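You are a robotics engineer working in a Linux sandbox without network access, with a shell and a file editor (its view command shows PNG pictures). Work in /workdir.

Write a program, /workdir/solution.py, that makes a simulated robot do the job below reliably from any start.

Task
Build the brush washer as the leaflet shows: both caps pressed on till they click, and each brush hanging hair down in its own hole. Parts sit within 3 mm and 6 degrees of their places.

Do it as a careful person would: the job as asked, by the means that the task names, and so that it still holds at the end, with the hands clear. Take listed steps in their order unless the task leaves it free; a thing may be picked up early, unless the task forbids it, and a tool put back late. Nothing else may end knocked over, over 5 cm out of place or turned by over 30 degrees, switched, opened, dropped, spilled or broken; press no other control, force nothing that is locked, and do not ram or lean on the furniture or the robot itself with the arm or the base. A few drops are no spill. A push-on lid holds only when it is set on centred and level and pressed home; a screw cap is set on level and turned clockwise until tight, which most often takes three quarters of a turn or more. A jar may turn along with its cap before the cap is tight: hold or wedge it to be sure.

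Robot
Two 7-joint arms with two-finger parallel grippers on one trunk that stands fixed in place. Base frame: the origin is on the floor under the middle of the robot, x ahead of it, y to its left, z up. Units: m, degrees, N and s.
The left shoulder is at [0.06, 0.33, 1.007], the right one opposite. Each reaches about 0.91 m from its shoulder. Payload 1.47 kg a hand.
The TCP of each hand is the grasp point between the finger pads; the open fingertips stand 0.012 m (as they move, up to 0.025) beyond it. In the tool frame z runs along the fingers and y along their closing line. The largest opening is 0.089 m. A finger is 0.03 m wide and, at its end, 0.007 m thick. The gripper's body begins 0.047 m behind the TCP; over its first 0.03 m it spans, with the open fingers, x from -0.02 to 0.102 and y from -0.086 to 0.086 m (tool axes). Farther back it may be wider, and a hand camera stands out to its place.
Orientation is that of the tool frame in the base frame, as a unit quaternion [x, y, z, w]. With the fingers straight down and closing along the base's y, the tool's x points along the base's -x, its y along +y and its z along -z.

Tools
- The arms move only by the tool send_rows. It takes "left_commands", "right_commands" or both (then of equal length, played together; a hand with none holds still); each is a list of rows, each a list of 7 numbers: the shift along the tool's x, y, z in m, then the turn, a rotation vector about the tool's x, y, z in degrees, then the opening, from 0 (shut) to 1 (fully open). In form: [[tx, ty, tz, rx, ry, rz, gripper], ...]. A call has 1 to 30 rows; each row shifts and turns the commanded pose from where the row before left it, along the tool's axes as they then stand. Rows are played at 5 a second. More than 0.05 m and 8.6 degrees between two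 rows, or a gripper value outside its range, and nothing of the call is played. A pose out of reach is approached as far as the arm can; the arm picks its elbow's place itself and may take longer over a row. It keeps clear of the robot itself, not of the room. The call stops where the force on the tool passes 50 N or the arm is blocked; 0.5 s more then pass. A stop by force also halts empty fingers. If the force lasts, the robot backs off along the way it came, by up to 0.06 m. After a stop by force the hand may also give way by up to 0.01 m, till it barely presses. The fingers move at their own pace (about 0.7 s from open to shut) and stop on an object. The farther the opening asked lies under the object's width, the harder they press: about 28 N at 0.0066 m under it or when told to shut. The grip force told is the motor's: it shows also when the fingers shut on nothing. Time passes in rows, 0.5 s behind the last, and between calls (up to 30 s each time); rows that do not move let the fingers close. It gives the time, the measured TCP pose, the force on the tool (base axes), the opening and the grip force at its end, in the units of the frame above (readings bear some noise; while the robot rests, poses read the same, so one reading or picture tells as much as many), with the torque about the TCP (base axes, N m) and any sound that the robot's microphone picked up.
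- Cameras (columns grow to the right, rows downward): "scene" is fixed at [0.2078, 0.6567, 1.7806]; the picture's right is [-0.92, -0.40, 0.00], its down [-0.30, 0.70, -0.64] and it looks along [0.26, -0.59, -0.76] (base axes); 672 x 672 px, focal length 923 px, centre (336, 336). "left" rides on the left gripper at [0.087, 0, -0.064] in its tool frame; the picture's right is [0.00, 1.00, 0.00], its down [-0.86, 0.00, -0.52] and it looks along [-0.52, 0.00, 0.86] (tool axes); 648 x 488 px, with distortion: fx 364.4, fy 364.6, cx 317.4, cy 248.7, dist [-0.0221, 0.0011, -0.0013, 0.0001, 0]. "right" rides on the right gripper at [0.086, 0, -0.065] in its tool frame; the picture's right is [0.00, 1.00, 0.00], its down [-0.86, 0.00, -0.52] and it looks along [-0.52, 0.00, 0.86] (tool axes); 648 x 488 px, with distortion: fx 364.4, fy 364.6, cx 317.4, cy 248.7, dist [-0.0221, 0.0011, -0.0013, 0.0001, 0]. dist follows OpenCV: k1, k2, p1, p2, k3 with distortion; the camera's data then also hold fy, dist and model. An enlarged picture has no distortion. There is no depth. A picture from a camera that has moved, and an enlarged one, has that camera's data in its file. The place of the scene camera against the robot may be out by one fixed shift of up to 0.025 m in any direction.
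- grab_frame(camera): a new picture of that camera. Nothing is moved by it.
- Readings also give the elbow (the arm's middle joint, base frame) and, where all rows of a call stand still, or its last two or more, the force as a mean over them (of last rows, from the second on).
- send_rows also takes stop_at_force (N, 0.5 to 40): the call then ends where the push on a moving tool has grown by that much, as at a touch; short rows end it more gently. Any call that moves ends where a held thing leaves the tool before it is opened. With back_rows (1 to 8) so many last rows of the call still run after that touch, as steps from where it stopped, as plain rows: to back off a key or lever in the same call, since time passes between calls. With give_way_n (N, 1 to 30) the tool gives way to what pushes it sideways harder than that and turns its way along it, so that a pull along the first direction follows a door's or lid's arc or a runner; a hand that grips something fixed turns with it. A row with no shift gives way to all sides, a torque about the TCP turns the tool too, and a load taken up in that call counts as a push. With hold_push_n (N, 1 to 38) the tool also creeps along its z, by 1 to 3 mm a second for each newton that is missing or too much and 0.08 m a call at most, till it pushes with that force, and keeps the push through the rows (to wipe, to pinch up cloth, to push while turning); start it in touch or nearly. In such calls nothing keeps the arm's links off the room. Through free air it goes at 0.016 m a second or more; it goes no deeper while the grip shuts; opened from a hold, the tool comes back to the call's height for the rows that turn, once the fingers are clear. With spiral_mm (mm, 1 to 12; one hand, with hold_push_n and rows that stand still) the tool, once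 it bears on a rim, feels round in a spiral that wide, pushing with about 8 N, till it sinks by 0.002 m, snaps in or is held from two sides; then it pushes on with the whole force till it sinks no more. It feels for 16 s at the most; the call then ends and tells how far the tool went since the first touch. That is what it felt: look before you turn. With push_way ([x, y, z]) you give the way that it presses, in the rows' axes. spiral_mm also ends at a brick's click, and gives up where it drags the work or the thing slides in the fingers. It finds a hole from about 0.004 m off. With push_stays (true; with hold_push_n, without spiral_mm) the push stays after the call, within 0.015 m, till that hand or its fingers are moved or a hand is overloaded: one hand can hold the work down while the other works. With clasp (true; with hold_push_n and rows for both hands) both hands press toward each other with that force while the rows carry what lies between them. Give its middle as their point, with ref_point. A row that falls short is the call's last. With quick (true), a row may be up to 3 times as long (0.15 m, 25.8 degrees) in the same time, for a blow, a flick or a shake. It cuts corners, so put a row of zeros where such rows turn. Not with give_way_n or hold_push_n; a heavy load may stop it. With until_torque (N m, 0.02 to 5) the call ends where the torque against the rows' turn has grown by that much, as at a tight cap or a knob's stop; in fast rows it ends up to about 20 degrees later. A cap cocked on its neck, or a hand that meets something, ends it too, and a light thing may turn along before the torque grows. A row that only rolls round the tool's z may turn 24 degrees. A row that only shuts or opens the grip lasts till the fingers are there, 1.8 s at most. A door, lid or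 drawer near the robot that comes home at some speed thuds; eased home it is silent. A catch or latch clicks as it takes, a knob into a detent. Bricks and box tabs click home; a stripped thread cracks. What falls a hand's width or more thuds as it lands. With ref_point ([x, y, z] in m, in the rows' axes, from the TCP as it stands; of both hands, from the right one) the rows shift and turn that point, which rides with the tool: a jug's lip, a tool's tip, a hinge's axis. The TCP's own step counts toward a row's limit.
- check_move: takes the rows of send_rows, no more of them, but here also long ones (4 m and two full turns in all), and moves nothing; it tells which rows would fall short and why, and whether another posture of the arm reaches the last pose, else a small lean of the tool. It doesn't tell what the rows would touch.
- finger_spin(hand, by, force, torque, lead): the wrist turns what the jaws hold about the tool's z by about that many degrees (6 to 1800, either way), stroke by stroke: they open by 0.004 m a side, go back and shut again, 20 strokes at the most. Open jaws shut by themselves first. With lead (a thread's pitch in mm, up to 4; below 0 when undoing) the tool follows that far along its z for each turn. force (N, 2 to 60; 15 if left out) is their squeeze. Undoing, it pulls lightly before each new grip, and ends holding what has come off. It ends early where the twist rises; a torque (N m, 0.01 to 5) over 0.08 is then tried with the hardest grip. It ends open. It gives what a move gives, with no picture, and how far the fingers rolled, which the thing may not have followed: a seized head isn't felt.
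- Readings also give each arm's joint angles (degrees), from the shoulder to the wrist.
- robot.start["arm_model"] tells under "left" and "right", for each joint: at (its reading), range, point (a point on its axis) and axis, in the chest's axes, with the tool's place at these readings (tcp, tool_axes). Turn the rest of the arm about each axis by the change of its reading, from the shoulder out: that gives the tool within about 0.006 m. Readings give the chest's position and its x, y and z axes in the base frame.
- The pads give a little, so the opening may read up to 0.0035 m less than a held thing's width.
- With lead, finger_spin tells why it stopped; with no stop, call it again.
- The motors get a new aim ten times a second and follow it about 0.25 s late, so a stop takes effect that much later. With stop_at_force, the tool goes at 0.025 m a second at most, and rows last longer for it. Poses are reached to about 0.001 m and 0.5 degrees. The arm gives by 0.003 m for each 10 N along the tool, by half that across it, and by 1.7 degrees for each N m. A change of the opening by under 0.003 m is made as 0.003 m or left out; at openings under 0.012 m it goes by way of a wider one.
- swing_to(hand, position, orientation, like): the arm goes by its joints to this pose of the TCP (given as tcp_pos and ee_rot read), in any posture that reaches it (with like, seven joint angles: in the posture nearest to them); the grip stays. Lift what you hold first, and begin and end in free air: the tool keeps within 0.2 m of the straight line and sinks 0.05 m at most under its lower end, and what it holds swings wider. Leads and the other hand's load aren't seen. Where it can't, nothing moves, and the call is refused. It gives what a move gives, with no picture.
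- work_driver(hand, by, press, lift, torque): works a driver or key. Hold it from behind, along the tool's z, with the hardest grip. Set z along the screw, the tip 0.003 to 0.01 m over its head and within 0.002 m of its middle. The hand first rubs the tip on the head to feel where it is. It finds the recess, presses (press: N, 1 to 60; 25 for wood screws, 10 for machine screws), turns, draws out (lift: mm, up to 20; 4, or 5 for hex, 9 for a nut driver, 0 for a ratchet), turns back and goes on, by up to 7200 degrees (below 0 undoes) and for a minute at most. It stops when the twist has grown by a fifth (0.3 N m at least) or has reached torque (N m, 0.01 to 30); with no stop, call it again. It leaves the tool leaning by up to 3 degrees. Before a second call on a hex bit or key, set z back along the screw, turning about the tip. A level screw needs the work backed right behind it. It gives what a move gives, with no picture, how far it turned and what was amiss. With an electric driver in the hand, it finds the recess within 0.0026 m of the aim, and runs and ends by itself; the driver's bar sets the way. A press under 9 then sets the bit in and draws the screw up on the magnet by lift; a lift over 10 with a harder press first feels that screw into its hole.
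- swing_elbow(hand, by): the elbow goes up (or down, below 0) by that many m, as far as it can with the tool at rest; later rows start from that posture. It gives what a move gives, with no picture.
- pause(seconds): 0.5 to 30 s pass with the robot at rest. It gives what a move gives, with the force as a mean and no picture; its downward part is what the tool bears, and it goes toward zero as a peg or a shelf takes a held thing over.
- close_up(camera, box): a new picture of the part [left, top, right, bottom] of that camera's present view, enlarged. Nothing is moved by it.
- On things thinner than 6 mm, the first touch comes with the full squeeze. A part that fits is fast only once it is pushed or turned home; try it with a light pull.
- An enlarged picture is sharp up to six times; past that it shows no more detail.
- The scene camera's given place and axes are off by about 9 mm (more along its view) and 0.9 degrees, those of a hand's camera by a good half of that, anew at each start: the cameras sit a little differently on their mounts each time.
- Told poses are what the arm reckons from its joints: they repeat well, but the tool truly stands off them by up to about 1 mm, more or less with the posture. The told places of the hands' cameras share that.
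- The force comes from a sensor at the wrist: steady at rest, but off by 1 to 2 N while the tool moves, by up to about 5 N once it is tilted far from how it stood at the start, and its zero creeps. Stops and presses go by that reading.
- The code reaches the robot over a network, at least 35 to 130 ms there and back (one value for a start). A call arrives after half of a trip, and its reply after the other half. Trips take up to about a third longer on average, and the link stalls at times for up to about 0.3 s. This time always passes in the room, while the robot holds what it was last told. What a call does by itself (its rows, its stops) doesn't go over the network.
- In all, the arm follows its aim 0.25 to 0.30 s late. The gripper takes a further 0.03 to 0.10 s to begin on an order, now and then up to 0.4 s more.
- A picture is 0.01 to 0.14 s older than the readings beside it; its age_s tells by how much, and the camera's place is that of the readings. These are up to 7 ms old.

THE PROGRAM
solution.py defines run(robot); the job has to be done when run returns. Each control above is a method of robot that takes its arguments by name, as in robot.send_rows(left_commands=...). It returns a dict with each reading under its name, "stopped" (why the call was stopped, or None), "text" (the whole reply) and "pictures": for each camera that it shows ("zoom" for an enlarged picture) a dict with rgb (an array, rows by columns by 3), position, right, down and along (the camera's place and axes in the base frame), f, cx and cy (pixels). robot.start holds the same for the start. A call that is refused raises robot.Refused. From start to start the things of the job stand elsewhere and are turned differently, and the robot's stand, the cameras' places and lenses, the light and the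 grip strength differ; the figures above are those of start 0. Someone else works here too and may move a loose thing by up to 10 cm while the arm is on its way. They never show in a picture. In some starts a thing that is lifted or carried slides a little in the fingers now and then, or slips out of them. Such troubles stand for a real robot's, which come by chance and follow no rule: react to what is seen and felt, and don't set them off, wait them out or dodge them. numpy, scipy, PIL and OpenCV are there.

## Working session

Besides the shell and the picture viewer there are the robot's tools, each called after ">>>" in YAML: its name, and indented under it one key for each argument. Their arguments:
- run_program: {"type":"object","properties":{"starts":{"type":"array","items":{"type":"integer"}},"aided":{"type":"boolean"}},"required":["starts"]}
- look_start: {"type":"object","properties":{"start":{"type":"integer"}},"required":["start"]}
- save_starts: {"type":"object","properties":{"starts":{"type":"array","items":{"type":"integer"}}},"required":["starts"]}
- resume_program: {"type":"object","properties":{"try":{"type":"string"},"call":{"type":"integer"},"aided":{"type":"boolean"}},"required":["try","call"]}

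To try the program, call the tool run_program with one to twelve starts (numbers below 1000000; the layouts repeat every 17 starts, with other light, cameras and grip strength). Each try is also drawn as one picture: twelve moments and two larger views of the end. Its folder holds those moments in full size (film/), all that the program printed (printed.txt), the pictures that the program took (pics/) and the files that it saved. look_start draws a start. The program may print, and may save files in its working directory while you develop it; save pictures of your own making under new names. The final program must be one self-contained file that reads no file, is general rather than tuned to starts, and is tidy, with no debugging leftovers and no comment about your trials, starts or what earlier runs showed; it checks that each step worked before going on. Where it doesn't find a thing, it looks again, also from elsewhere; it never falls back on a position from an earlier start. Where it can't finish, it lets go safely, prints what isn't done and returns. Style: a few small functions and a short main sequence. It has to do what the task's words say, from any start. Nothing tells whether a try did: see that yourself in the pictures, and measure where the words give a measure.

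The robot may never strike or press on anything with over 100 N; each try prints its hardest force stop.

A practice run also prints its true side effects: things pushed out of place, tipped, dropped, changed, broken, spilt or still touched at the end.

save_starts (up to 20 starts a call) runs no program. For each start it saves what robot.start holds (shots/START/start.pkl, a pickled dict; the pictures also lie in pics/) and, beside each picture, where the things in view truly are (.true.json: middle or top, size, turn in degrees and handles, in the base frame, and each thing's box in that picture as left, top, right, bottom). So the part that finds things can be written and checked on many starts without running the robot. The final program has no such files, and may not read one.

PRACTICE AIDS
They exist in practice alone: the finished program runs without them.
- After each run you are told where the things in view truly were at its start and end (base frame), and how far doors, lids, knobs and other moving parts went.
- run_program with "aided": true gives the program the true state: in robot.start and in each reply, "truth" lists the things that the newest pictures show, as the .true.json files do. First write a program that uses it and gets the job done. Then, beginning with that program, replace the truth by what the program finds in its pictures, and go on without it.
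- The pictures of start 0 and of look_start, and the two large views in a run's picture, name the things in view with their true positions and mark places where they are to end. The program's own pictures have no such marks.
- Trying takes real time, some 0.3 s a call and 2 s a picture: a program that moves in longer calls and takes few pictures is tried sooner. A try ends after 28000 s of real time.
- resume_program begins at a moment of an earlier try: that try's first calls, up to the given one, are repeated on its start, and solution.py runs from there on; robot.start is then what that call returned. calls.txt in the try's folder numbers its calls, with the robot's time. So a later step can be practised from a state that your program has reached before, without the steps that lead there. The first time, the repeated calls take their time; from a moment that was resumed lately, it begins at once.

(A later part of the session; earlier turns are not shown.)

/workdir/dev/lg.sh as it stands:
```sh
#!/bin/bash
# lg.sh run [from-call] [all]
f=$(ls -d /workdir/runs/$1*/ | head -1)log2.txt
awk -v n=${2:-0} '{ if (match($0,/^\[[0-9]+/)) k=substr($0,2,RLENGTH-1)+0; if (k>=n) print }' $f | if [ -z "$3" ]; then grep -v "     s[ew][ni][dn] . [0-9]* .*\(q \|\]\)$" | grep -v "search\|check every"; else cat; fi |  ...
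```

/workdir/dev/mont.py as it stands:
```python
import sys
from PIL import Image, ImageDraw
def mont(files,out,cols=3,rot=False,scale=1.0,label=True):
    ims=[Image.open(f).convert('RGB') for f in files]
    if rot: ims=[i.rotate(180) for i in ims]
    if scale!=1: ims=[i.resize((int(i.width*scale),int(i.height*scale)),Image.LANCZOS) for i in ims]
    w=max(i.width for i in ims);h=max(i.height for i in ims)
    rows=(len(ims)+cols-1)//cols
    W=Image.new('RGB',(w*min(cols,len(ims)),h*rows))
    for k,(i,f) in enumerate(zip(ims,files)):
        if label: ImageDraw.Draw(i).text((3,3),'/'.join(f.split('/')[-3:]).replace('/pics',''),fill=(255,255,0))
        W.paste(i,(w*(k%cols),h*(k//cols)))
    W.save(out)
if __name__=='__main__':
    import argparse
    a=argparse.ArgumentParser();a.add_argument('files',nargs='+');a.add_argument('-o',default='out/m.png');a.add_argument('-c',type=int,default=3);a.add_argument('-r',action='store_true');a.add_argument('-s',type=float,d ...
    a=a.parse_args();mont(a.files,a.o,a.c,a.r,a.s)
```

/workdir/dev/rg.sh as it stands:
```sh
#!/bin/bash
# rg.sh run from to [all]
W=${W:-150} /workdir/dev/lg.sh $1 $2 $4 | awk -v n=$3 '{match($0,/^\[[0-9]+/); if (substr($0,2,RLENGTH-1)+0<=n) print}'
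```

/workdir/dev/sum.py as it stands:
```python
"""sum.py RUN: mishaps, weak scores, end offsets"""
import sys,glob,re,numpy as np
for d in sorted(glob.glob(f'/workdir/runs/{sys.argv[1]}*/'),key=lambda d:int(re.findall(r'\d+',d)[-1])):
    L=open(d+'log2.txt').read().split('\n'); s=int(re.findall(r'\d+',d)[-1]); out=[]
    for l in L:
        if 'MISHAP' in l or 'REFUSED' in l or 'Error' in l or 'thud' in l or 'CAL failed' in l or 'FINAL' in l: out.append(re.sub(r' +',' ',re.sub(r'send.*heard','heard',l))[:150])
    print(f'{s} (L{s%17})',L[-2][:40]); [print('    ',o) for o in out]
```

>>> run_program:
  starts: [159,160,161,162,163,164,165,166]
  aided: true

```text
start 159: the program ran to its end; ended at 1453 s after 879 calls; force stops 0; side effects: none; picture: runs/040_start159/film.png
truly, at the start (base frame, m): washer base middle [0.7, -0.035, 0.774], turned -94.0 degrees; rinsing pot middle [0.658, 0.323, 0.792], turned -89.0 degrees; pot sieve middle [0.66, 0.233, 0.801], turned -89.0 degrees; washer post middle [0.748, 0.33, 0.845], turned -89.0 degrees; washer post middle [0.749, 0.27, 0.845], turned -89.0 degrees; brush rail middle [0.764, -0.344, 0.769], turned -87.0 degrees; orange brush middle [0.674, -0.351, 0.778], turned 3.0 degrees; teal brush middle [0.718, -0.348, 0.778], turned 3.0 degrees; pink brush middle [0.63, -0.353, 0.778], turned 3.0 degrees; post cap middle [0.751, 0.18, 0.772], turned -89.0 degrees; post cap middle [0.696, 0.179, 0.772], turned -89.0 degrees
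truly, at the end (base frame, m): washer base middle [0.7, -0.035, 0.774], turned -94.0 degrees; rinsing pot middle [0.671, -0.033, 0.8], turned -74.0 degrees; pot sieve middle [0.67, -0.031, 0.813], turned -95.0 degrees; washer post middle [0.73, -0.132, 0.853], turned -108.0 degrees; washer post middle [0.742, 0.058, 0.853], turned -95.0 degrees; brush rail middle [0.737, -0.037, 0.918], turned -94.0 degrees; orange brush middle [0.741, 0.009, 0.9], turned 12.0 degrees; teal brush middle [0.738, -0.038, 0.9], turned 15.0 degrees; pink brush middle [0.735, -0.085, 0.9], turned -2.0 degrees; post cap middle [0.742, 0.058, 0.931], turned -90.0 degrees; post cap middle [0.73, -0.132, 0.931], turned -112.0 degrees; blank sheet middle [0.68, -0.56, 0.76], its own corners [[0.599, -0.483, 0.761], [0.611, -0.648, 0.761], [0.76, -0.637, 0.761], [0.749, -0.473, 0.761]], 100% lying open; hanging part tray middle [0.697, -0.348, 0.768], turned -87.0 degrees
truly, parts that move: brush drawer slides from 0 (shut) to 300 (open) mm: 0 at the start, 0 to 0 on the way, 0 at the end; mixing flap turns from 0 (shut) to 180 (open) degrees: 180 at the start, 180 to 180 on the way, 180 at the end
Trying again: the pot is not where it should be.
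Trying again: the pot is not where it should be.
Trying again: the pot slipped out of the fingers.

start 160: the program ran to its end; ended at 1133 s after 724 calls; force stops 0; side effects: none; picture: runs/040_start160/film.png
truly, at the start (base frame, m): washer base middle [0.583, 0.056, 0.774], turned -88.0 degrees; rinsing pot middle [0.566, 0.385, 0.792], turned -87.0 degrees; pot sieve middle [0.57, 0.295, 0.801], turned -87.0 degrees; washer post middle [0.656, 0.394, 0.845], turned -87.0 degrees; washer post middle [0.659, 0.334, 0.845], turned -87.0 degrees; brush rail middle [0.662, -0.22, 0.769], turned -91.0 degrees; orange brush middle [0.572, -0.22, 0.778], turned -1.0 degrees; teal brush middle [0.616, -0.221, 0.778], turned -1.0 degrees; pink brush middle [0.528, -0.219, 0.778], turned -1.0 degrees; post cap middle [0.662, 0.244, 0.772], turned -87.0 degrees; post cap middle [0.608, 0.241, 0.772], turned -87.0 degrees; washer part tray middle [0.604, 0.321, 0.77], turned -87.0 degrees; hanging part tray middle [0.596, -0.219, 0.768], turned -91.0 degrees
truly, at the end (base frame, m): washer base middle [0.583, 0.056, 0.774], turned -88.0 degrees; rinsing pot middle [0.554, 0.056, 0.8], turned -98.0 degrees; pot sieve middle [0.553, 0.056, 0.813], turned -84.0 degrees; washer post middle [0.616, 0.153, 0.853], turned -98.0 degrees; washer post middle [0.623, -0.037, 0.853], turned -113.0 degrees; brush rail middle [0.619, 0.058, 0.918], turned -88.0 degrees; orange brush middle [0.617, 0.106, 0.9], turned 18.0 degrees; teal brush middle [0.619, 0.057, 0.9], turned 23.0 degrees; pink brush middle [0.622, 0.01, 0.9], turned -5.0 degrees; post cap middle [0.616, 0.153, 0.931], turned -78.0 degrees; post cap middle [0.623, -0.037, 0.931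], turned -102.0 degrees; blank sheet middle [0.58, -0.46, 0.76], its own corners [[0.499, -0.383, 0.761], [0.511, -0.548, 0.761], [0.661, -0.537, 0.761], [0.649, -0.372, 0.761]], 100% lying open; washer part tray middle [0.604, 0.321, 0.77], turned -87.0 degrees; hanging part tray middle [0.598, -0.218, 0.768], turned -91.0 degrees
truly, parts that move: brush drawer slides from 0 (shut) to 300 (open) mm: 0 at the start, 0 to 0 on the way, 0 at the end; mixing flap turns from 0 (shut) to 180 (open) degrees: 180 at the start, 180 to 180 on the way, 180 at the end
Trying again: the pot slipped out of the fingers.
Trying again: the pink brush is not where it should be.

start 161: the program ran to its end; ended at 987 s after 647 calls; force stops 0; side effects: none; picture: runs/040_start161/film.png
truly, at the start (base frame, m): washer base middle [0.665, -0.148, 0.774], turned -92.0 degrees; rinsing pot middle [0.593, 0.198, 0.792], turned -86.0 degrees; pot sieve middle [0.599, 0.108, 0.801], turned -86.0 degrees; washer post middle [0.683, 0.209, 0.845], turned -86.0 degrees; washer post middle [0.687, 0.149, 0.845], turned -86.0 degrees; brush rail middle [0.715, -0.423, 0.769], turned -91.0 degrees; orange brush middle [0.624, -0.423, 0.778], turned -2.0 degrees; teal brush middle [0.668, -0.424, 0.778], turned -2.0 degrees; pink brush middle [0.58, -0.422, 0.778], turned -2.0 degrees; post cap middle [0.693, 0.059, 0.772], turned -86.0 degrees; post cap middle [0.638, 0.055, 0.772], turned -86.0 degrees; hanging part tray middle [0.649, -0.422, 0.768], turned -91.0 degrees
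truly, at the end (base frame, m): washer base middle [0.665, -0.148, 0.774], turned -92.0 degrees; rinsing pot middle [0.635, -0.147, 0.8], turned -96.0 degrees; pot sieve middle [0.634, -0.147, 0.813], turned -92.0 degrees; washer post middle [0.696, -0.245, 0.854], turned -99.0 degrees; washer post middle [0.705, -0.055, 0.853], turned -103.0 degrees; brush rail middle [0.701, -0.15, 0.918], turned -93.0 degrees; orange brush middle [0.704, -0.101, 0.9], turned 2.0 degrees; teal brush middle [0.701, -0.151, 0.9], turned 3.0 degrees; pink brush middle [0.699, -0.199, 0.9], turned 4.0 degrees; post cap middle [0.705, -0.055, 0.931], turned -79.0 degrees; post cap middle [0.696, -0.245, 0.931], turned -110.0 degrees; hanging part tray middle [0.649, -0.422, 0.768], turned -91.0 degrees
truly, parts that move: brush drawer slides from 0 (shut) to 300 (open) mm: 0 at the start, 0 to 0 on the way, 0 at the end; mixing flap turns from 0 (shut) to 180 (open) degrees: 180 at the start, 180 to 180 on the way, 180 at the end
Trying again: the post slipped out of the fingers.

start 162: the program ran to its end; ended at 1209 s after 762 calls; force stops 0; side effects: none; picture: runs/040_start162/film.png
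truly, at the start (base frame, m): washer base middle [0.697, 0.004, 0.774], turned -89.0 degrees; rinsing pot middle [0.667, 0.359, 0.792], turned -92.0 degrees; pot sieve middle [0.663, 0.269, 0.801], turned -92.0 degrees; washer post middle [0.757, 0.361, 0.845], turned -92.0 degrees; washer post middle [0.755, 0.301, 0.845], turned -92.0 degrees; brush rail middle [0.761, -0.259, 0.769], turned -85.0 degrees; orange brush middle [0.671, -0.269, 0.778], turned 5.0 degrees; teal brush middle [0.715, -0.265, 0.778], turned 5.0 degrees; pink brush middle [0.627, -0.273, 0.778], turned 5.0 degrees; post cap middle [0.751, 0.211, 0.772], turned -92.0 degrees; post cap middle [0.696, 0.213, 0.772], turned -92.0 degrees; blank sheet middle [0.68, -0.51, 0.76], its own corners [[0.599, -0.433, 0.761], [0.611, -0.598, 0.761], [0.76, -0.587, 0.761], [0.749, -0.423, 0.761]], 100% lying open
truly, at the end (base frame, m): washer base middle [0.697, 0.004, 0.774], turned -89.0 degrees; rinsing pot middle [0.667, 0.004, 0.8], turned -113.0 degrees; pot sieve middle [0.667, 0.003, 0.813], turned -85.0 degrees; washer post middle [0.735, -0.09, 0.853], turned -104.0 degrees; washer post middle [0.732, 0.1, 0.853], turned -106.0 degrees; brush rail middle [0.734, 0.006, 0.918], turned -89.0 degrees; orange brush middle [0.735, 0.053, 0.9], turned 17.0 degrees; teal brush middle [0.735, 0.007, 0.9], turned 7.0 degrees; pink brush middle [0.735, -0.041, 0.9], turned 6.0 degrees; post cap middle [0.733, 0.101, 0.931], turned -77.0 degrees; post cap middle [0.736, -0.09, 0.931], turned -94.0 degrees; blank sheet middle [0.68, -0.51, 0.76], its own corners [[0.599, -0.433, 0.761], [0.611, -0.598, 0.761], [0.76, -0.587, 0.761], [0.749, -0.423, 0.761]], 100% lying open
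truly, parts that move: brush drawer slides from 0 (shut) to 300 (open) mm: 0 at the start, 0 to 0 on the way, 0 at the end; mixing flap turns from 0 (shut) to 180 (open) degrees: 180 at the start, 180 to 180 on the way, 180 at the end
Trying again: the post slipped out of the fingers.
Trying again: the rail slipped out of the fingers.
Trying again: the cap is not where it should be.
Trying again: the cap is not where it should be.

start 163: the program ran to its end; ended at 1027 s after 661 calls; force stops 0; side effects: none; picture: runs/040_start163/film.png
truly, at the start (base frame, m): washer base middle [0.566, -0.031, 0.774], turned -95.0 degrees; rinsing pot middle [0.575, 0.295, 0.792], turned -90.0 degrees; pot sieve middle [0.575, 0.205, 0.801], turned -90.0 degrees; washer post middle [0.665, 0.3, 0.845], turned -90.0 degrees; washer post middle [0.665, 0.24, 0.845], turned -90.0 degrees; brush rail middle [0.676, -0.31, 0.769], turned -90.0 degrees; orange brush middle [0.585, -0.312, 0.778], turned 0.0 degrees; teal brush middle [0.629, -0.312, 0.778], turned 0.0 degrees; pink brush middle [0.541, -0.312, 0.778], turned 0.0 degrees; post cap middle [0.665, 0.15, 0.772], turned -90.0 degrees; post cap middle [0.61, 0.15, 0.772], turned -90.0 degrees; blank sheet middle [0.58, -0.56, 0.76], its own corners [[0.499, -0.483, 0.761], [0.511, -0.648, 0.761], [0.661, -0.637, 0.761], [0.649, -0.472, 0.761]], 100% lying open
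truly, at the end (base frame, m): washer base middle [0.566, -0.031, 0.774], turned -95.0 degrees; rinsing pot middle [0.535, -0.029, 0.8], turned -87.0 degrees; pot sieve middle [0.535, -0.03, 0.813], turned -94.0 degrees; washer post middle [0.609, 0.061, 0.853], turned -111.0 degrees; washer post middle [0.594, -0.128, 0.853], turned -133.0 degrees; brush rail middle [0.601, -0.033, 0.918], turned -95.0 degrees; orange brush middle [0.606, 0.015, 0.9], turned 11.0 degrees; teal brush middle [0.601, -0.032, 0.9], turned 16.0 degrees; pink brush middle [0.596, -0.081, 0.9], turned 12.0 degrees; post cap middle [0.609, 0.061, 0.931], turned -92.0 degrees; post cap middle [0.594, -0.128, 0.931], turned -93.0 degrees; blank sheet middle [0.58, -0.56, 0.76], its own corners [[0.499, -0.483, 0.761], [0.511, -0.648, 0.761], [0.661, -0.637, 0.761], [0.649, -0.472, 0.761]], 100% lying open; hanging part tray middle [0.609, -0.31, 0.768], turned -90.0 degrees; washer part tray middle [0.61, 0.23, 0.77], turned -90.0 degrees
truly, parts that move: brush drawer slides from 0 (shut) to 300 (open) mm: 0 at the start, 0 to 0 on the way, 0 at the end; mixing flap turns from 0 (shut) to 180 (open) degrees: 180 at the start, 180 to 180 on the way, 180 at the end
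Trying again: the pot slipped out of the fingers.

start 164: the program ran to its end; ended at 1069 s after 686 calls; force stops 0; side effects: none; picture: runs/040_start164/film.png
truly, at the start (base frame, m): washer base middle [0.473, 0.02, 0.774], turned -90.0 degrees; rinsing pot middle [0.475, 0.345, 0.792], turned -90.0 degrees; pot sieve middle [0.475, 0.255, 0.801], turned -90.0 degrees; washer post middle [0.565, 0.35, 0.845], turned -90.0 degrees; washer post middle [0.565, 0.29, 0.845], turned -90.0 degrees; brush rail middle [0.569, -0.249, 0.769], turned -87.0 degrees; orange brush middle [0.478, -0.256, 0.778], turned 3.0 degrees; teal brush middle [0.522, -0.254, 0.778], turned 3.0 degrees; pink brush middle [0.434, -0.258, 0.778], turned 3.0 degrees; post cap middle [0.565, 0.2, 0.772], turned -90.0 degrees; post cap middle [0.51, 0.2, 0.772], turned -90.0 degrees; washer part tray middle [0.51, 0.28, 0.77], turned -90.0 degrees; hanging part tray middle [0.503, -0.252, 0.768], turned -87.0 degrees; washer leaflet middle [0.715, 0.045, 0.893], turned -90.0 degrees; brush drawer middle [0.546, 0.09, 0.648], slid to 0.0 (shut 0.0, open 0.3)
truly, at the end (base frame, m): washer base middle [0.473, 0.02, 0.774], turned -90.0 degrees; rinsing pot middle [0.443, 0.021, 0.8], turned -117.0 degrees; pot sieve middle [0.444, 0.021, 0.813], turned -90.0 degrees; washer post middle [0.509, 0.116, 0.853], turned -105.0 degrees; washer post middle [0.509, -0.074, 0.853], turned -123.0 degrees; brush rail middle [0.509, 0.02, 0.918], turned -90.0 degrees; teal brush middle [0.51, 0.021, 0.9], turned 15.0 degrees; pink brush middle [0.51, -0.029, 0.9], turned 16.0 degrees; post cap middle [0.51, 0.115, 0.931], turned -95.0 degrees; post cap middle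 [0.509, -0.075, 0.931], turned -100.0 degrees; blank sheet middle [0.48, -0.51, 0.76], its own corners [[0.399, -0.433, 0.761], [0.411, -0.598, 0.761], [0.56, -0.587, 0.761], [0.549, -0.423, 0.761]], 100% lying open; washer part tray middle [0.51, 0.28, 0.77], turned -90.0 degrees; hanging part tray middle [0.503, -0.252, 0.768], turned -87.0 degrees
truly, parts that move: brush drawer slides from 0 (shut) to 300 (open) mm: 0 at the start, 0 to 0 on the way, 0 at the end; mixing flap turns from 0 (shut) to 180 (open) degrees: 180 at the start, 180 to 180 on the way, 180 at the end
Trying again: the post slipped out of the fingers.
Trying again: the cap is not where it should be.

start 165: the program ran to its end; ended at 1110 s after 706 calls; force stops 0; side effects: none; picture: runs/040_start165/film.png
truly, at the start (base frame, m): washer base middle [0.626, -0.142, 0.774], turned -89.0 degrees; rinsing pot middle [0.61, 0.19, 0.792], turned -87.0 degrees; pot sieve middle [0.614, 0.1, 0.801], turned -87.0 degrees; washer post middle [0.7, 0.199, 0.845], turned -87.0 degrees; washer post middle [0.703, 0.139, 0.845], turned -87.0 degrees; brush rail middle [0.714, -0.442, 0.769], turned -95.0 degrees; orange brush middle [0.623, -0.436, 0.778], turned -5.0 degrees; teal brush middle [0.667, -0.44, 0.778], turned -5.0 degrees; pink brush middle [0.579, -0.432, 0.778], turned -5.0 degrees; post cap middle [0.706, 0.049, 0.772], turned -87.0 degrees; post cap middle [0.651, 0.047, 0.772], turned -87.0 degrees; hanging part tray middle [0.648, -0.436, 0.768], turned -95.0 degrees
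truly, at the end (base frame, m): washer base middle [0.626, -0.142, 0.774], turned -89.0 degrees; rinsing pot middle [0.597, -0.143, 0.8], turned -111.0 degrees; pot sieve middle [0.597, -0.143, 0.813], turned -89.0 degrees; washer post middle [0.66, -0.046, 0.853], turned -99.0 degrees; washer post middle [0.664, -0.236, 0.853], turned -100.0 degrees; brush rail middle [0.662, -0.141, 0.918], turned -89.0 degrees; orange brush middle [0.66, -0.094, 0.9], turned 6.0 degrees; teal brush middle [0.663, -0.142, 0.9], turned 6.0 degrees; pink brush middle [0.663, -0.189, 0.9], turned 1.0 degrees; post cap middle [0.66, -0.046, 0.931], turned -105.0 degrees; post cap middle [0.665, -0.236, 0.931], turned -95.0 degrees; hanging part tray middle [0.648, -0.436, 0.768], turned -95.0 degrees
truly, parts that move: brush drawer slides from 0 (shut) to 300 (open) mm: 0 at the start, 0 to 0 on the way, 0 at the end; mixing flap turns from 0 (shut) to 180 (open) degrees: 180 at the start, 180 to 180 on the way, 180 at the end
Trying again: the pot slipped out of the fingers.

start 166: the program ran to its end; ended at 1031 s after 763 calls; force stops 0; side effects: none; picture: runs/040_start166/film.png
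truly, at the start (base frame, m): washer base middle [0.526, -0.035, 0.774], turned -96.0 degrees; rinsing pot middle [0.516, 0.307, 0.792], turned -90.0 degrees; pot sieve middle [0.515, 0.217, 0.801], turned -90.0 degrees; washer post middle [0.607, 0.311, 0.845], turned -90.0 degrees; washer post middle [0.606, 0.251, 0.845], turned -90.0 degrees; brush rail middle [0.607, -0.316, 0.769], turned -86.0 degrees; orange brush middle [0.517, -0.324, 0.778], turned 4.0 degrees; teal brush middle [0.561, -0.321, 0.778], turned 4.0 degrees; pink brush middle [0.473, -0.326, 0.778], turned 4.0 degrees; post cap middle [0.605, 0.161, 0.772], turned -90.0 degrees; post cap middle [0.55, 0.162, 0.772], turned -90.0 degrees; washer part tray middle [0.551, 0.242, 0.77], turned -90.0 degrees; hanging part tray middle [0.541, -0.32, 0.768], turned -86.0 degrees
truly, at the end (base frame, m): washer base middle [0.526, -0.035, 0.774], turned -97.0 degrees; rinsing pot middle [0.495, -0.032, 0.8], turned -99.0 degrees; pot sieve middle [0.487, -0.018, 0.814], turned -92.0 degrees; washer post middle [0.573, 0.055, 0.853], turned -113.0 degrees; washer post middle [0.55, -0.132, 0.853], turned -126.0 degrees; brush rail middle [0.538, -0.015, 0.794], turned -90.0 degrees; orange brush middle [0.517, -0.324, 0.778], turned 4.0 degrees; teal brush middle [0.561, -0.321, 0.778], turned 4.0 degrees; pink brush middle [0.473, -0.326, 0.778], turned 4.0 degrees; post cap middle [0.605, 0.161, 0.772], turned -90.0 degrees; post cap middle [0.55, 0.162, 0.772], turned -90.0 degrees; blank sheet middle [0.53, -0.56, 0.76], its own corners [[0.449, -0.483, 0.761], [0.461, -0.648, 0.761], [0.61, -0.637, 0.761], [0.599, -0.473, 0.761]], 100% lying open; hanging part tray middle [0.541, -0.32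, 0.768], turned -86.0 degrees; washer part tray middle [0.551, 0.242, 0.77], turned -90.0 degrees
truly, parts that move: brush drawer slides from 0 (shut) to 300 (open) mm: 0 at the start, 0 to 0 on the way, 0 at the end; mixing flap turns from 0 (shut) to 180 (open) degrees: 180 at the start, 180 to 180 on the way, 180 at the end
Trying again: the sieve is not where it should be.
Trying again: the rail slipped out of the fingers.
Trying again: the rail is nowhere to be seen.
Trying again: the rail is nowhere to be seen.
Trying again: the rail is nowhere to be seen.
Trying again: the rail is nowhere to be seen.
Trying again: the rail is nowhere to be seen.
Stopped: the rail could not be put on. Not done: ['rail', 'cap', 'cap', 'orange brush', 'teal brush', 'pink brush']
```

```bash
cd /workdir; python3 dev/sum.py 040 | cut -c1-130; for s in 159 160 162 164 166; do echo == $s; grep -B1 "not where" runs/040_start$s/log2.txt | grep see | cut -c1-150; done
```

```text
159 (L6) [879 1453s] END real 1625 cpu 222
     [151 216s] MISHAP the pot is not where it should be
     [182 271s] MISHAP the pot is not where it should be
     [289 502s] MISHAP the pot slipped out of the fingers
     [802 1346s] FINAL before pot0.9 sie2.1 pos1.4 pos1.2 rai2.5 cap2.5 cap2.4 ora2.0 tea2.1 pin3.4
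     [849 1414s] FINAL after pot0.9 sie2.1 pos0.6 pos0.7 rai1.1 cap0.3 cap0.5 ora2.5 tea2.2 pin2.2
160 (L7) [724 1133s] END real 1296 cpu 152
     [147 216s] MISHAP the pot slipped out of the fingers
     [597 958s] MISHAP the pink brush is not where it should be
     [609 979s] FINAL before pot1.5 sie1.1 pos0.9 pos1.8 rai2.1 cap0.8 cap2.7 ora2.9 tea3.0 pin2.3
     [694 1098s] FINAL after pot1.5 sie1.1 pos0.9 pos1.1 rai0.6 cap0.7 cap0.9 ora0.7 tea0.4 pin1.4
161 (L8) [647 987s] END real 1179 cpu 152
     [212 308s] heard: thud
     [213 309s] MISHAP the post slipped out of the fingers
     [589 917s] FINAL before pot0.3 sie1.1 pos1.3 pos1.2 rai1.8 cap2.5 cap2.1 ora2.1 tea3.2 pin2.5
     [617 955s] FINAL after pot0.3 sie1.1 pos1.3 pos0.6 rai0.5 cap1.1 cap0.4 ora1.2 tea1.5 pin1.5
162 (L9) [762 1209s] END real 1397 cpu 176
     [206 297s] heard: thud
     [207 298s] MISHAP the post slipped out of the fingers
     [373 605s] MISHAP the rail slipped out of the fingers
     [460 746s] MISHAP the cap is not where it should be
     [532 858s] MISHAP the cap is not where it should be
     [704 1137s] FINAL before pot0.5 sie0.5 pos1.6 pos1.7 rai2.0 cap2.9 cap2.6 ora0.9 tea2.5 pin2.6
     [732 1177s] FINAL after pot0.5 sie0.5 pos0.8 pos0.8 rai1.7 cap1.5 cap2.1 ora2.8 tea3.1 pin2.7
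163 (L10) [661 1027s] END real 1200 cpu 140
     [169 234s] heard: thud
     [170 236s] MISHAP the pot slipped out of the fingers
     [603 953s] FINAL before pot1.2 sie1.8 pos1.2 pos0.9 rai0.1 cap2.0 cap0.8 ora1.6 tea1.0 pin0.2
     [631 991s] FINAL after pot1.2 sie1.8 pos0.8 pos0.9 rai1.3 cap0.7 cap0.8 ora1.2 tea2.2 pin2.1
164 (L11) [686 1069s] END real 1261 cpu 158
     [230 332s] MISHAP the post slipped out of the fingers
     [459 719s] MISHAP the cap is not where it should be
     [628 993s] FINAL before pot1.1 sie1.5 pos1.1 pos2.0 rai2.1 cap1.9 cap2.9 ora2.9 tea2.1 pin2.0
     [656 1032s] FINAL after pot1.1 sie1.5 pos1.1 pos1.1 rai0.2 cap0.4 cap1.4 ora0.9 tea1.3 pin1.4
165 (L12) [706 1110s] END real 1308 cpu 159
     [169 223s] heard: thud
     [170 225s] MISHAP the pot slipped out of the fingers
     [629 1011s] FINAL before pot1.0 sie1.0 pos0.8 pos1.5 rai3.0 cap2.8 cap2.4 ora1.2 tea4.0 pin2.1
     [676 1078s] FINAL after pot1.0 sie1.0 pos0.6 pos0.7 rai0.1 cap0.6 cap0.4 ora1.2 tea1.4 pin0.2
166 (L13) [763 1031s] END real 1247 cpu 219
     [191 269s] MISHAP the sieve is not where it should be
     [322 490s] MISHAP the rail slipped out of the fingers
     [419 632s] MISHAP the rail is nowhere to be seen
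     [496 722s] MISHAP the rail is nowhere to be seen
     [593 837s] MISHAP the rail is nowhere to be seen
     [672 927s] MISHAP the rail is nowhere to be seen
     [757 1024s] MISHAP the rail is nowhere to be seen
     [763 1031s] MISHAP the rail could not be put on
== 159
[151 216s]   see pot 0.19 at [668.9 -33.2 772. ] moved [-1.2  0.5  0. ] [-0.   0.   1.5] err [101.9 -32.2  12. ] tilt 0
[182 271s]   see pot 0.06 at [577.2  -6.6 760. ] moved [10.6 -5.3 -0. ] [-0.  -0.  -1.5] err [-13.8  12.4   0. ] tilt 1
== 160
[597 958s]   see pink brush 0.23 at [621.6  11.  813. ] moved [1.9 0.4 0. ] [ 0.  -0.   1.3] err [-1.4  1.   0. ] tilt 0
== 162
[460 746s]   see cap 0.02 at [694.9 203.3 764. ] moved [-1.2 -9.4 -0. ] [-0.  0.  3.] err [ 43.9 -40.7  -0. ] tilt 0
[532 858s]   see cap 0.02 at [758.  201.9 764. ] moved [ 6.8 -8.6 -0. ] [-0.   0.   1.5] err [-19.   -6.1  -0. ] tilt 0
== 164
[459 719s]   see cap 0.04 at [577.3 202.4 764. ] moved [11.8  2.1 -0. ] [-0.   0.  -4.5] err [ 72.3 -57.6  -0. ] tilt 0
== 166
[191 269s]   see sieve 0.03 at [510.  219.5 764. ] moved [-6.4  3.4  0. ] [-0.  -0.  -1.7] err [-57.    7.5   0. ] tilt 0
```

```bash
cd /workdir && grep -E "DROP|TRI|search rail" runs/040_start166/log2.txt | cut -c1-190 | head -14; ls runs/040_start166/ | grep -E "tri0" | head; ls runs/040_start166/film runs/040_start166/state*
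```

```text
[115 158s]   search rail 1.8s [ 607.5 -317.   764. ] [ 606.  -300.7  764. ] [ 610.4 -365.5  764. ] [ 558.9 -175.4  760. ]
[161 215s] DROPPLAN {'rail': 2}
[320 488s] DROP rail 0 of 1
[335 511s]   search rail 2.0s [538.5  12.5 772. ] [538.6   1.9 772. ] [559.4 103.  760. ] [539.  -86.2 772. ] [538.4  34.6 772. ]
[349 529s]   search rail 2.4s [540.7   3.2 772. ] [541.1 -16.1 772. ] [541.4 -68.6 772. ]
[359 542s]   search rail 1.8s [535.3 -14.7 772. ] [560.6  99.6 760. ] [535.2   3.2 772. ] [576.4 101.  760. ] [535.6 -65.  772. ] [560.8 102.  760. ]
[375 566s] TRI rail 0.25 at [538.1 -17.  793.9] axis [0.15, 0.07, 0.99] err [ 0.9 -1.7  4.8] tilt 45 7.8s
[375 566s] TRI rail 0.15 at [538.3 -11.2 760.7] axis [0.05, 0.01, 1.0] err [  0.5   3.9 -28.3] tilt 45 6.3s
[385 587s]   search rail 2.1s [ 495.8 -174.   760. ] [ 495.8 -174.   760. ]
[393 597s]   search rail 1.8s [ 654.9 -297.2  760. ] [ 559.6 -174.4  760. ] [ 579.9 -174.4  760. ]
[403 611s]   search rail 1.1s
[407 615s]   search rail 0.7s [560.6 104.1 760. ]
[413 625s]   search rail 0.7s
[417 630s]   search rail 0.7s [ 655.6 -302.   760. ]
v375_tri0.jpg
v533_tri0.jpg
runs/040_start166/state149.pkl
runs/040_start166/state183.pkl
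runs/040_start166/state239.pkl
runs/040_start166/state272.pkl
runs/040_start166/state306.pkl

runs/040_start166/film:
00_0s.png
01_41s.png
02_73s.png
03_114s.png
04_170s.png
05_243s.png
06_349s.png
07_483s.png
08_661s.png
09_775s.png
10_907s.png
11_1031s.png
```

```bash
cd /workdir && python3 dev/mont.py runs/040_start166/v375_tri0.jpg runs/040_start166/v375_tri1.jpg runs/040_start166/v375_tri2.jpg runs/040_start160/v597_pink_brush.jpg -c 2 -s 0.7 -o out/a.png; W=170 dev/rg.sh 040_start159 135 183 all | cut -c1-150 | grep -v "send. [lr] 1 "
```

```text
[135 200s] see base 0.66 at [699.5 -35.1 760. ] moved [-0.7 -0.1 0. ] [-0. -0. -0.1] err [-0.5 -0.1 0. ] tilt 0
[137 202s] held pot 0.54 at [-21.9 0.4 37.5] moved [ 1. 0.3 -0.8] [-0. 0.2 -0. ] err [-0.8 -0.7 0.8] tilt 0
[137 202s] DROP pot 1 of 3
[138 204s] send l 1 [650.1 27.7 847.2] F [0.7, -0.8, 0.2] w 57.3 28 q 
[139 205s] send l 1 [650.2 27.7 847.4] F [0.6, -1.0, 1.0] w 61.6 0 q 
[140 206s] send l 1 [650.1 27.6 847.4] F [0.9, -1.0, 1.0] w 57.3 28 q 
[141 207s] send l 2 [671.1 -31. 834.4] F [0.5, 0.8, 3.1] w 57.3 28 q 
[142 208s] send l 1 [668.4 -35.3 832. ] F [0.7, 0.0, 5.1] w 57.3 28 q 
[143 209s] send l 1 [669. -34.1 826.9] F [0.7, -1.3, 4.9] w 57.3 28 q 
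[144 210s] send l 1 [670. -32.9 824.5] F [1.4, -1.7, 6.4] w 56.9 28 q 
[145 211s] send l 2 [669.9 -31.8 818. ] F [2.5, -1.8, 5.6] w 56.9 28 q 
[146 212s] send l 2 [669.9 -31.3 817.1] F [0.8, -0.9, 0.1] w 56.9 28 q stopped in row 2 (left hand): 
[147 213s] send l 1 [669.4 -30.4 817.1] F [1.0, -0.8, 0.9] w 85.0 0 q 
[148 214s] send l 3 [669.1 -30.4 892. ] F [0.9, -0.8, 0.9] w 85.0 0 q 
[149 215s] send l 1 [669.2 -30.6 892.2] F [0.8, -0.9, 1.0] w 88.9 0 q 
[151 216s] see base 0.43 at [700. -35.7 760. ] moved [ 0.5 -0.5 0. ] [0. 0. 0.1] err [ 0. -0.7 0. ] tilt 0
[151 216s] see pot 0.19 at [668.9 -33.2 772. ] moved [-1.2 0.5 0. ] [-0. 0. 1.5] err [101.9 -32.2 12. ] tilt 0
[151 216s] MISHAP the pot is not where it should be
[152 218s] send l 1 [669.2 -30.6 892.1] F [0.7, -0.9, 0.9] w 88.9 0 q 
[153 219s] send l 3 [ 668.5 -30.7 1000.8] F [0.8, -0.5, 0.5] w 88.9 0 q 
[154 220s] send l 1 [ 668.7 -30.8 1000.3] F [0.8, -0.9, 0.8] w 88.9 0 q 
[155 224s] send l 17 [ 420.4 451. 1098.7] F [0.5, -1.2, 0.6] w 88.9 0 q [-131, 71, 138, 138, -52, 74, 22]
[156 225s] send l 1 [ 420. 450. 1100.6] F [0.8, -1.3, 0.7] w 88.9 0 q 
[157 228s] send r 11 [ 554.2 -91.5 1099.7] F [-0.2, -0.5, 0.2] w 88.9 0 q [-94, 27, 123, 130, -58, 22, 42]
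[158 229s] send r 2 [ 553.6 -90.2 1054.5] F [-0.3, -0.2, 0.4] w 88.9 0 q 
[160 230s] see base 0.44 at [700.1 -36. 760. ] moved [ 0. -0.3 0. ] [-0. -0. 0.1] err [ 0.1 -1. 0. ] tilt 0
[160 230s] see pot 0.13 at [669. -33.6 772. ] moved [-1.1 0.5 0. ] [0. 0. 1.5] err [102. -32.6 12. ] tilt 0
[161 233s] send r 4 [ 635.3 -49.7 1080.7] F [-0.6, -0.1, 0.1] w 88.9 0 q 
[162 234s] send r 1 [ 635.5 -50.1 1081. ] F [-0.4, -0.1, -0.3] w 88.9 0 q 
[164 235s] search pot 1.0s [567.1 -1. 760. ] [670.5 -33.2 772. ] [668.6 -30.2 772. ] [668.1 -36.8 772. ]
[166 237s] see pot 0.68 at [566.8 -1.3 760. ] moved [-0.3 -0.3 0. ] [-0. -0. 4.5] err [-0.2 -0.3 0. ] tilt 0
[168 238s] see pot 0.28 at [668.9 -32.8 772. ] moved [-1.7 0.4 -0. ] [0. 0. 1.5] err [101.9 -31.8 12. ] tilt 0
[170 240s] see pot 0.26 at [669. -32.6 772. ] moved [ 0.4 -2.4 0. ] [-0. 0. 1.5] err [102. -31.6 12. ] tilt 0
[172 241s] see pot 0.28 at [668.8 -33. 772. ] moved [ 0.7 3.8 -0. ] [ 0. 0. -0.] err [101.8 -32. 12. ] tilt 0
[173 245s] send r 13 [ 420.6 -450.6 1099.2] F [0.0, 0.1, 0.4] w 88.9 0 q [-134, 67, 138, 138, -48, 70, 19]
[174 246s] send r 1 [ 420.2 -450.3 1100.1] F [-0.2, 0.2, 0.2] w 88.9 0 q 
[175 246s] check every row is in reach
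[175 246s] PLAN pot right grip [0] head 36 roll -0.00 ext 0.413 crowd 0.0; head 26 roll 0.00 ext 0.486 crowd 0.0; 15.5s
[176 256s] send r 13 [ 567.5 -1.3 1097.3] F [-0.6, -0.1, 0.1] w 84.6 0 q [-42, 9, 79, 105, -12, 43, 5]
[177 265s] send r 5 [566.7 -1.7 904.8] F [-0.3, 0.0, 0.1] w 84.6 0 q 
[179 266s] see pot 0.48 at [566.6 -1.3 760. ] moved [-0.2 -0.1 0. ] [ 0. -0. -1.4] err [-0.4 -0.3 0. ] tilt 0
[180 270s] send r 2 [566.2 -0.3 834.1] F [-0.2, 0.1, 0.9] w 84.6 0 q 
[182 271s] see pot 0.06 at [577.2 -6.6 760. ] moved [10.6 -5.3 -0. ] [-0. -0. -1.5] err [-13.8 12.4 0. ] tilt 1
[182 271s] MISHAP the pot is not where it should be
[183 272s] send r 1 [566.2 -0.7 833.9] F [-0.4, -0.2, 0.1] w 88.9 0 q 
```

View /workdir/out/a.png

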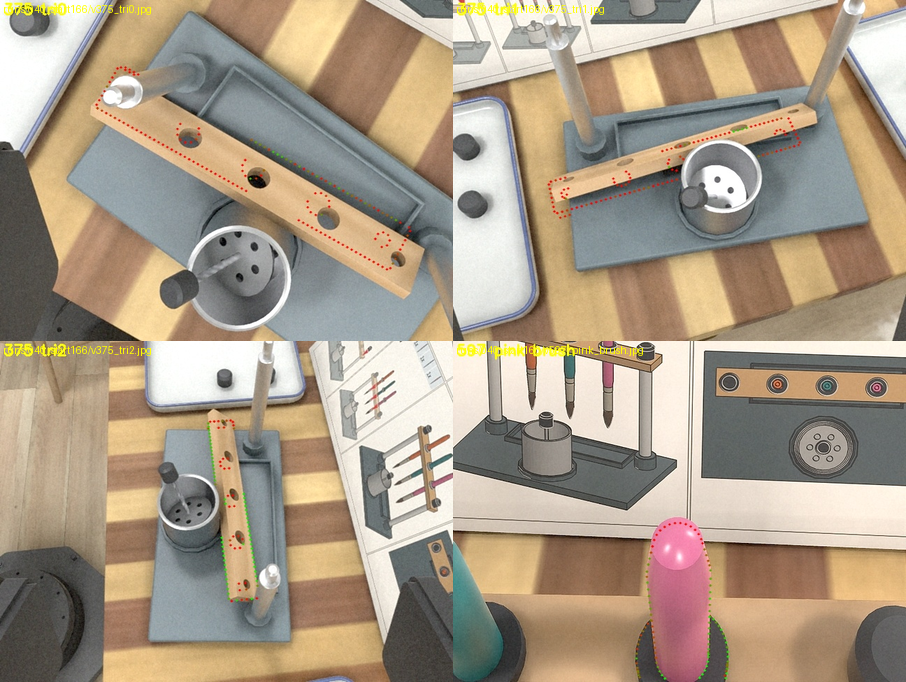

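```bash
cd /workdir && ls runs/040_start159/pics | grep png | sed -n 1,400p | tr '\n' ' ' | cut -c1-900; echo; sed -n 136,152p runs/040_start159/calls.txt | cut -c1-120; cat runs/040_start159/printed.txt | cut -c1-200 | head; grep -E "moved|see pot" runs/040_start159/log2.txt | grep pot | sed -n 8,22p | cut -c1-140
```

```text
000_left.png 000_right.png 000_scene.png 008_zoom.png 013_zoom.png 018_zoom.png 023_zoom.png 028_zoom.png 033_zoom.png 039_zoom.png 041_zoom.png 046_zoom.png 048_zoom.png 051_zoom.png 053_zoom.png 055_zoom.png 058_zoom.png 060_zoom.png 068_zoom.png 073_zoom.png 078_zoom.png 083_zoom.png 088_zoom.png 093_zoom.png 098_zoom.png 100_zoom.png 104_zoom.png 107_zoom.png 109_zoom.png 111_zoom.png 113_zoom.png 116_zoom.png 118_zoom.png 120_zoom.png 122_zoom.png 124_zoom.png 126_zoom.png 129_zoom.png 131_zoom.png 133_zoom.png 135_zoom.png 137_zoom.png 140_zoom.png 148_zoom.png 151_zoom.png 162_zoom.png 164_zoom.png 179_zoom.png 189_zoom.png 193_zoom.png 196_zoom.png 198_zoom.png 200_zoom.png 202_zoom.png 211_zoom.png 214_zoom.png 225_zoom.png 228_zoom.png 232_zoom.png 236_zoom.png 241_zoom.png 245_zoom.png 250_zoom.png 254_zoom.png 257_zoom.png 261_zoom.png 265_zoom.png 270_zoom.png 272_zoom.png 2

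136 202.0 s pause
137 202.1 s close_up
138 203.6 s send_rows
139 204.6 s send_rows
140 206.2 s send_rows
141 207.2 s send_rows
142 208.0 s send_rows
143 208.8 s send_rows
144 209.7 s send_rows
145 210.7 s send_rows
146 211.9 s send_rows
147 213.1 s send_rows
148 214.4 s send_rows
149 215.2 s send_rows
150 216.3 s pause
151 216.4 s close_up
152 217.9 s send_rows
Trying again: the pot is not where it should be.
Trying again: the pot is not where it should be.
Trying again: the pot slipped out of the fingers.
[168 238s]   see pot 0.28 at [668.9 -32.8 772. ] moved [-1.7  0.4 -0. ] [0.  0.  1.5] err [101.9 -31.8  12. ] tilt 0
[170 240s]   see pot 0.26 at [669.  -32.6 772. ] moved [ 0.4 -2.4  0. ] [-0.   0.   1.5] err [102.  -31.6  12. ] tilt 0
[172 241s]   see pot 0.28 at [668.8 -33.  772. ] moved [ 0.7  3.8 -0. ] [ 0.  0. -0.] err [101.8 -32.   12. ] tilt 0
[179 266s]   see pot 0.48 at [566.6  -1.3 760. ] moved [-0.2 -0.1  0. ] [ 0.  -0.  -1.4] err [-0.4 -0.3  0. ] tilt 0
[182 271s]   see pot 0.06 at [577.2  -6.6 760. ] moved [10.6 -5.3 -0. ] [-0.  -0.  -1.5] err [-13.8  12.4   0. ] tilt 1
[194 294s]   see pot 0.64 at [591.6 -20.8 760. ] moved [ 0.  -0.2  0. ] [ 0. -0. -0.] err [ 0.6 -0.8  0. ] tilt 0
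[194 294s]   see pot 0.68 at [591.6 -20.6 761.2] moved [ 0.  -0.   1.2] [ 0.1 -0.1  3. ] err [ 0.5 -0.7  1.2] tilt 0
[206 319s]   see pot 0.31 at [657.8 -29.4 772. ] moved [-0.2 -0.4  0. ] [-0.  -0.   4.5] err [66.8 -9.4 12. ] tilt 0
[206 319s]   see pot 0.55 at [657.1 -29.7 776.2] moved [-0.9 -0.6  4.2] [-0.7 -0.6  0.1] err [65.8 -9.3 16.2] tilt 0
[218 346s]   see pot 0.24 at [622.7 -29.1 801. ] moved [-0.8  0.2  0. ] [-0.  -0.  -0.4] err [ 59.7 -10.7  13. ] tilt 0
[218 346s]   see pot 0.33 at [622.  -28.4 809. ] moved [-1.5  0.9  8. ] [ 0.   0.4 -2.6] err [ 58.9 -11.1  20.8] tilt 0
[220 348s]   see pot 0.39 at [593.6 164.2 793. ] moved [-2.8  0.8 -0. ] [ 0. -0. -2.] err [ 30.6 184.3   5. ] tilt 0
[220 348s]   see pot 0.39 at [594.5 165.  790.5] moved [-2.   1.5 -2.5] [ 0.  -1.8 -2.6] err [ 31.5 184.8   3.4] tilt 0
[232 374s]   see pot 0.19 at [595.1  19.1 789. ] moved [0. 0. 0.] [0. 0. 0.] err [ 4.1 11.1  1. ] tilt 0
[232 374s]   see pot 0.22 at [601.5  19.2 788.8] moved [ 6.4  0.2 -0.2] [ 0.7 -0.  -0.6] err [10.2 11.2  0.5] tilt 0
```

```bash
cd /workdir && ls runs/040_start159/film; python3 dev/mont.py runs/040_start159/v137_pot.jpg runs/040_start159/v151_base.jpg runs/040_start159/v179_pot.jpg runs/040_start159/v182_pot.jpg -c 2 -s 0.6 -o out/a.png
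```

```text
00_0s.png
01_52s.png
02_86s.png
03_147s.png
04_237s.png
05_329s.png
06_514s.png
07_686s.png
08_849s.png
09_1050s.png
10_1238s.png
11_1453s.png
```

View /workdir/out/a.png

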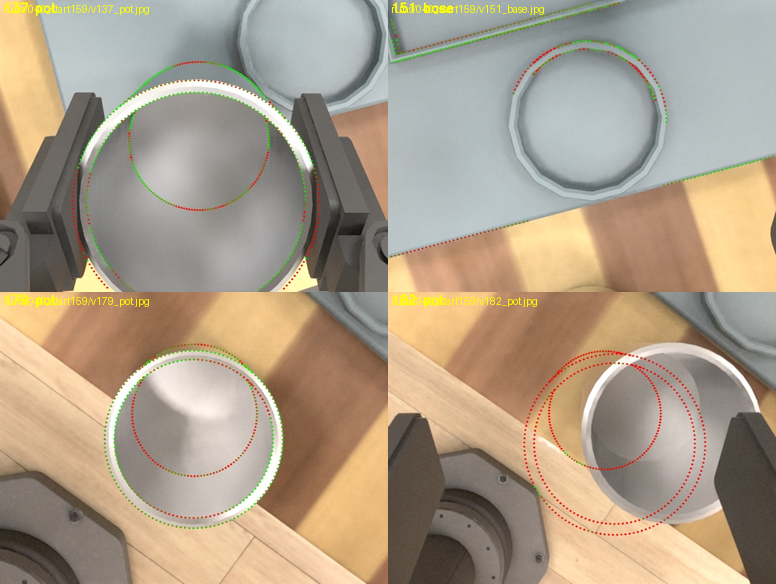

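```bash
cd /workdir && grep -h LEAN runs/040_start16[2]/log2.txt | cut -c1-120; python3 - <<'E'
import glob,re,numpy as np
E=[];n=[];last=[]
for f in sorted(glob.glob('runs/0[34]*/log2.txt')):
    if f[5:8]<'038': continue
    L=[l for l in open(f) if 'LEAN' in l]
    if not L: continue
    n.append(len(L)); seq=[]
    for l in L:
        v=[np.array(x.split(),float) for x in re.findall(r'\[([-\d. ]+)\]',l.split('LEAN')[1])]
        if len(v)==4: E+= [v[0]-v[1],v[2]-v[3]]; m=[v[0],v[2]]
        else: m=v
        seq.append(round(max(np.linalg.norm(x) for x in m),1))
    print(f[5:17],[float(s) for s in seq],[np.round(x,1).tolist() for x in v])
E=np.array(E); print(len(E),E.mean(0),E.std(0),np.percentile(np.linalg.norm(E,axis=1),[50,90,100]))
E
```

```text
[710 1144s] LEAN left [1.9 0.5] [2.5 1.4] | [1.9 0.3] [2.5 0.4] |
[729 1170s] LEAN left [ 0.2 -0. ] [1.5 0.4] | [0.2 1.4] [1.5 1.4] |
038_start149 [2.7, 0.9] [[-0.8, 0.4], [0.1, 0.5], [-0.2, 0.9], [0.4, 0.7]]
039_start153 [3.3, 1.7, 1.4] [[-1.2, -0.7], [-1.2, -0.5]]
039_start154 [2.2, 0.6] [[-0.4, -0.3], [-0.4, 0.4]]
039_start155 [3.0, 1.4] [[0.2, -1.4], [-0.4, 0.8]]
039_start156 [2.8, 1.9, 1.0] [[-0.4, 0.0], [-0.6, 0.8]]
039_start158 [2.6, 1.0] [[0.2, -0.5], [0.0, 1.0]]
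040_start159 [2.9, 1.7, 1.1] [[-0.4, -0.3], [0.3, 0.1], [-0.4, 1.0], [-0.1, 0.5]]
040_start160 [2.5, 2.1, 2.8, 2.3, 1.4] [[0.1, 0.2], [0.4, 0.6], [-0.2, 1.4], [0.6, 0.7]]
040_start161 [2.5, 1.0] [[-1.0, -0.1], [-1.0, -0.6], [-0.5, 0.8], [0.1, -0.4]]
040_start162 [2.0, 1.4] [[0.2, -0.0], [1.5, 0.4], [0.2, 1.4], [1.5, 1.4]]
040_start163 [1.8, 0.6] [[-0.3, 0.5], [-0.0, 0.7], [-0.1, 0.6], [-0.7, 0.3]]
040_start164 [3.2, 0.9] [[-0.5, -0.4], [-0.4, -0.2], [0.7, 0.6], [1.4, -0.2]]
040_start165 [2.1, 1.7, 0.4] [[0.3, -0.2], [0.6, 0.1], [-0.0, 0.4], [0.4, 0.1]]
42 [-0.4047619   0.09047619] [0.43476999 0.57354766] [0.8        1.16522639 1.36014705]
```

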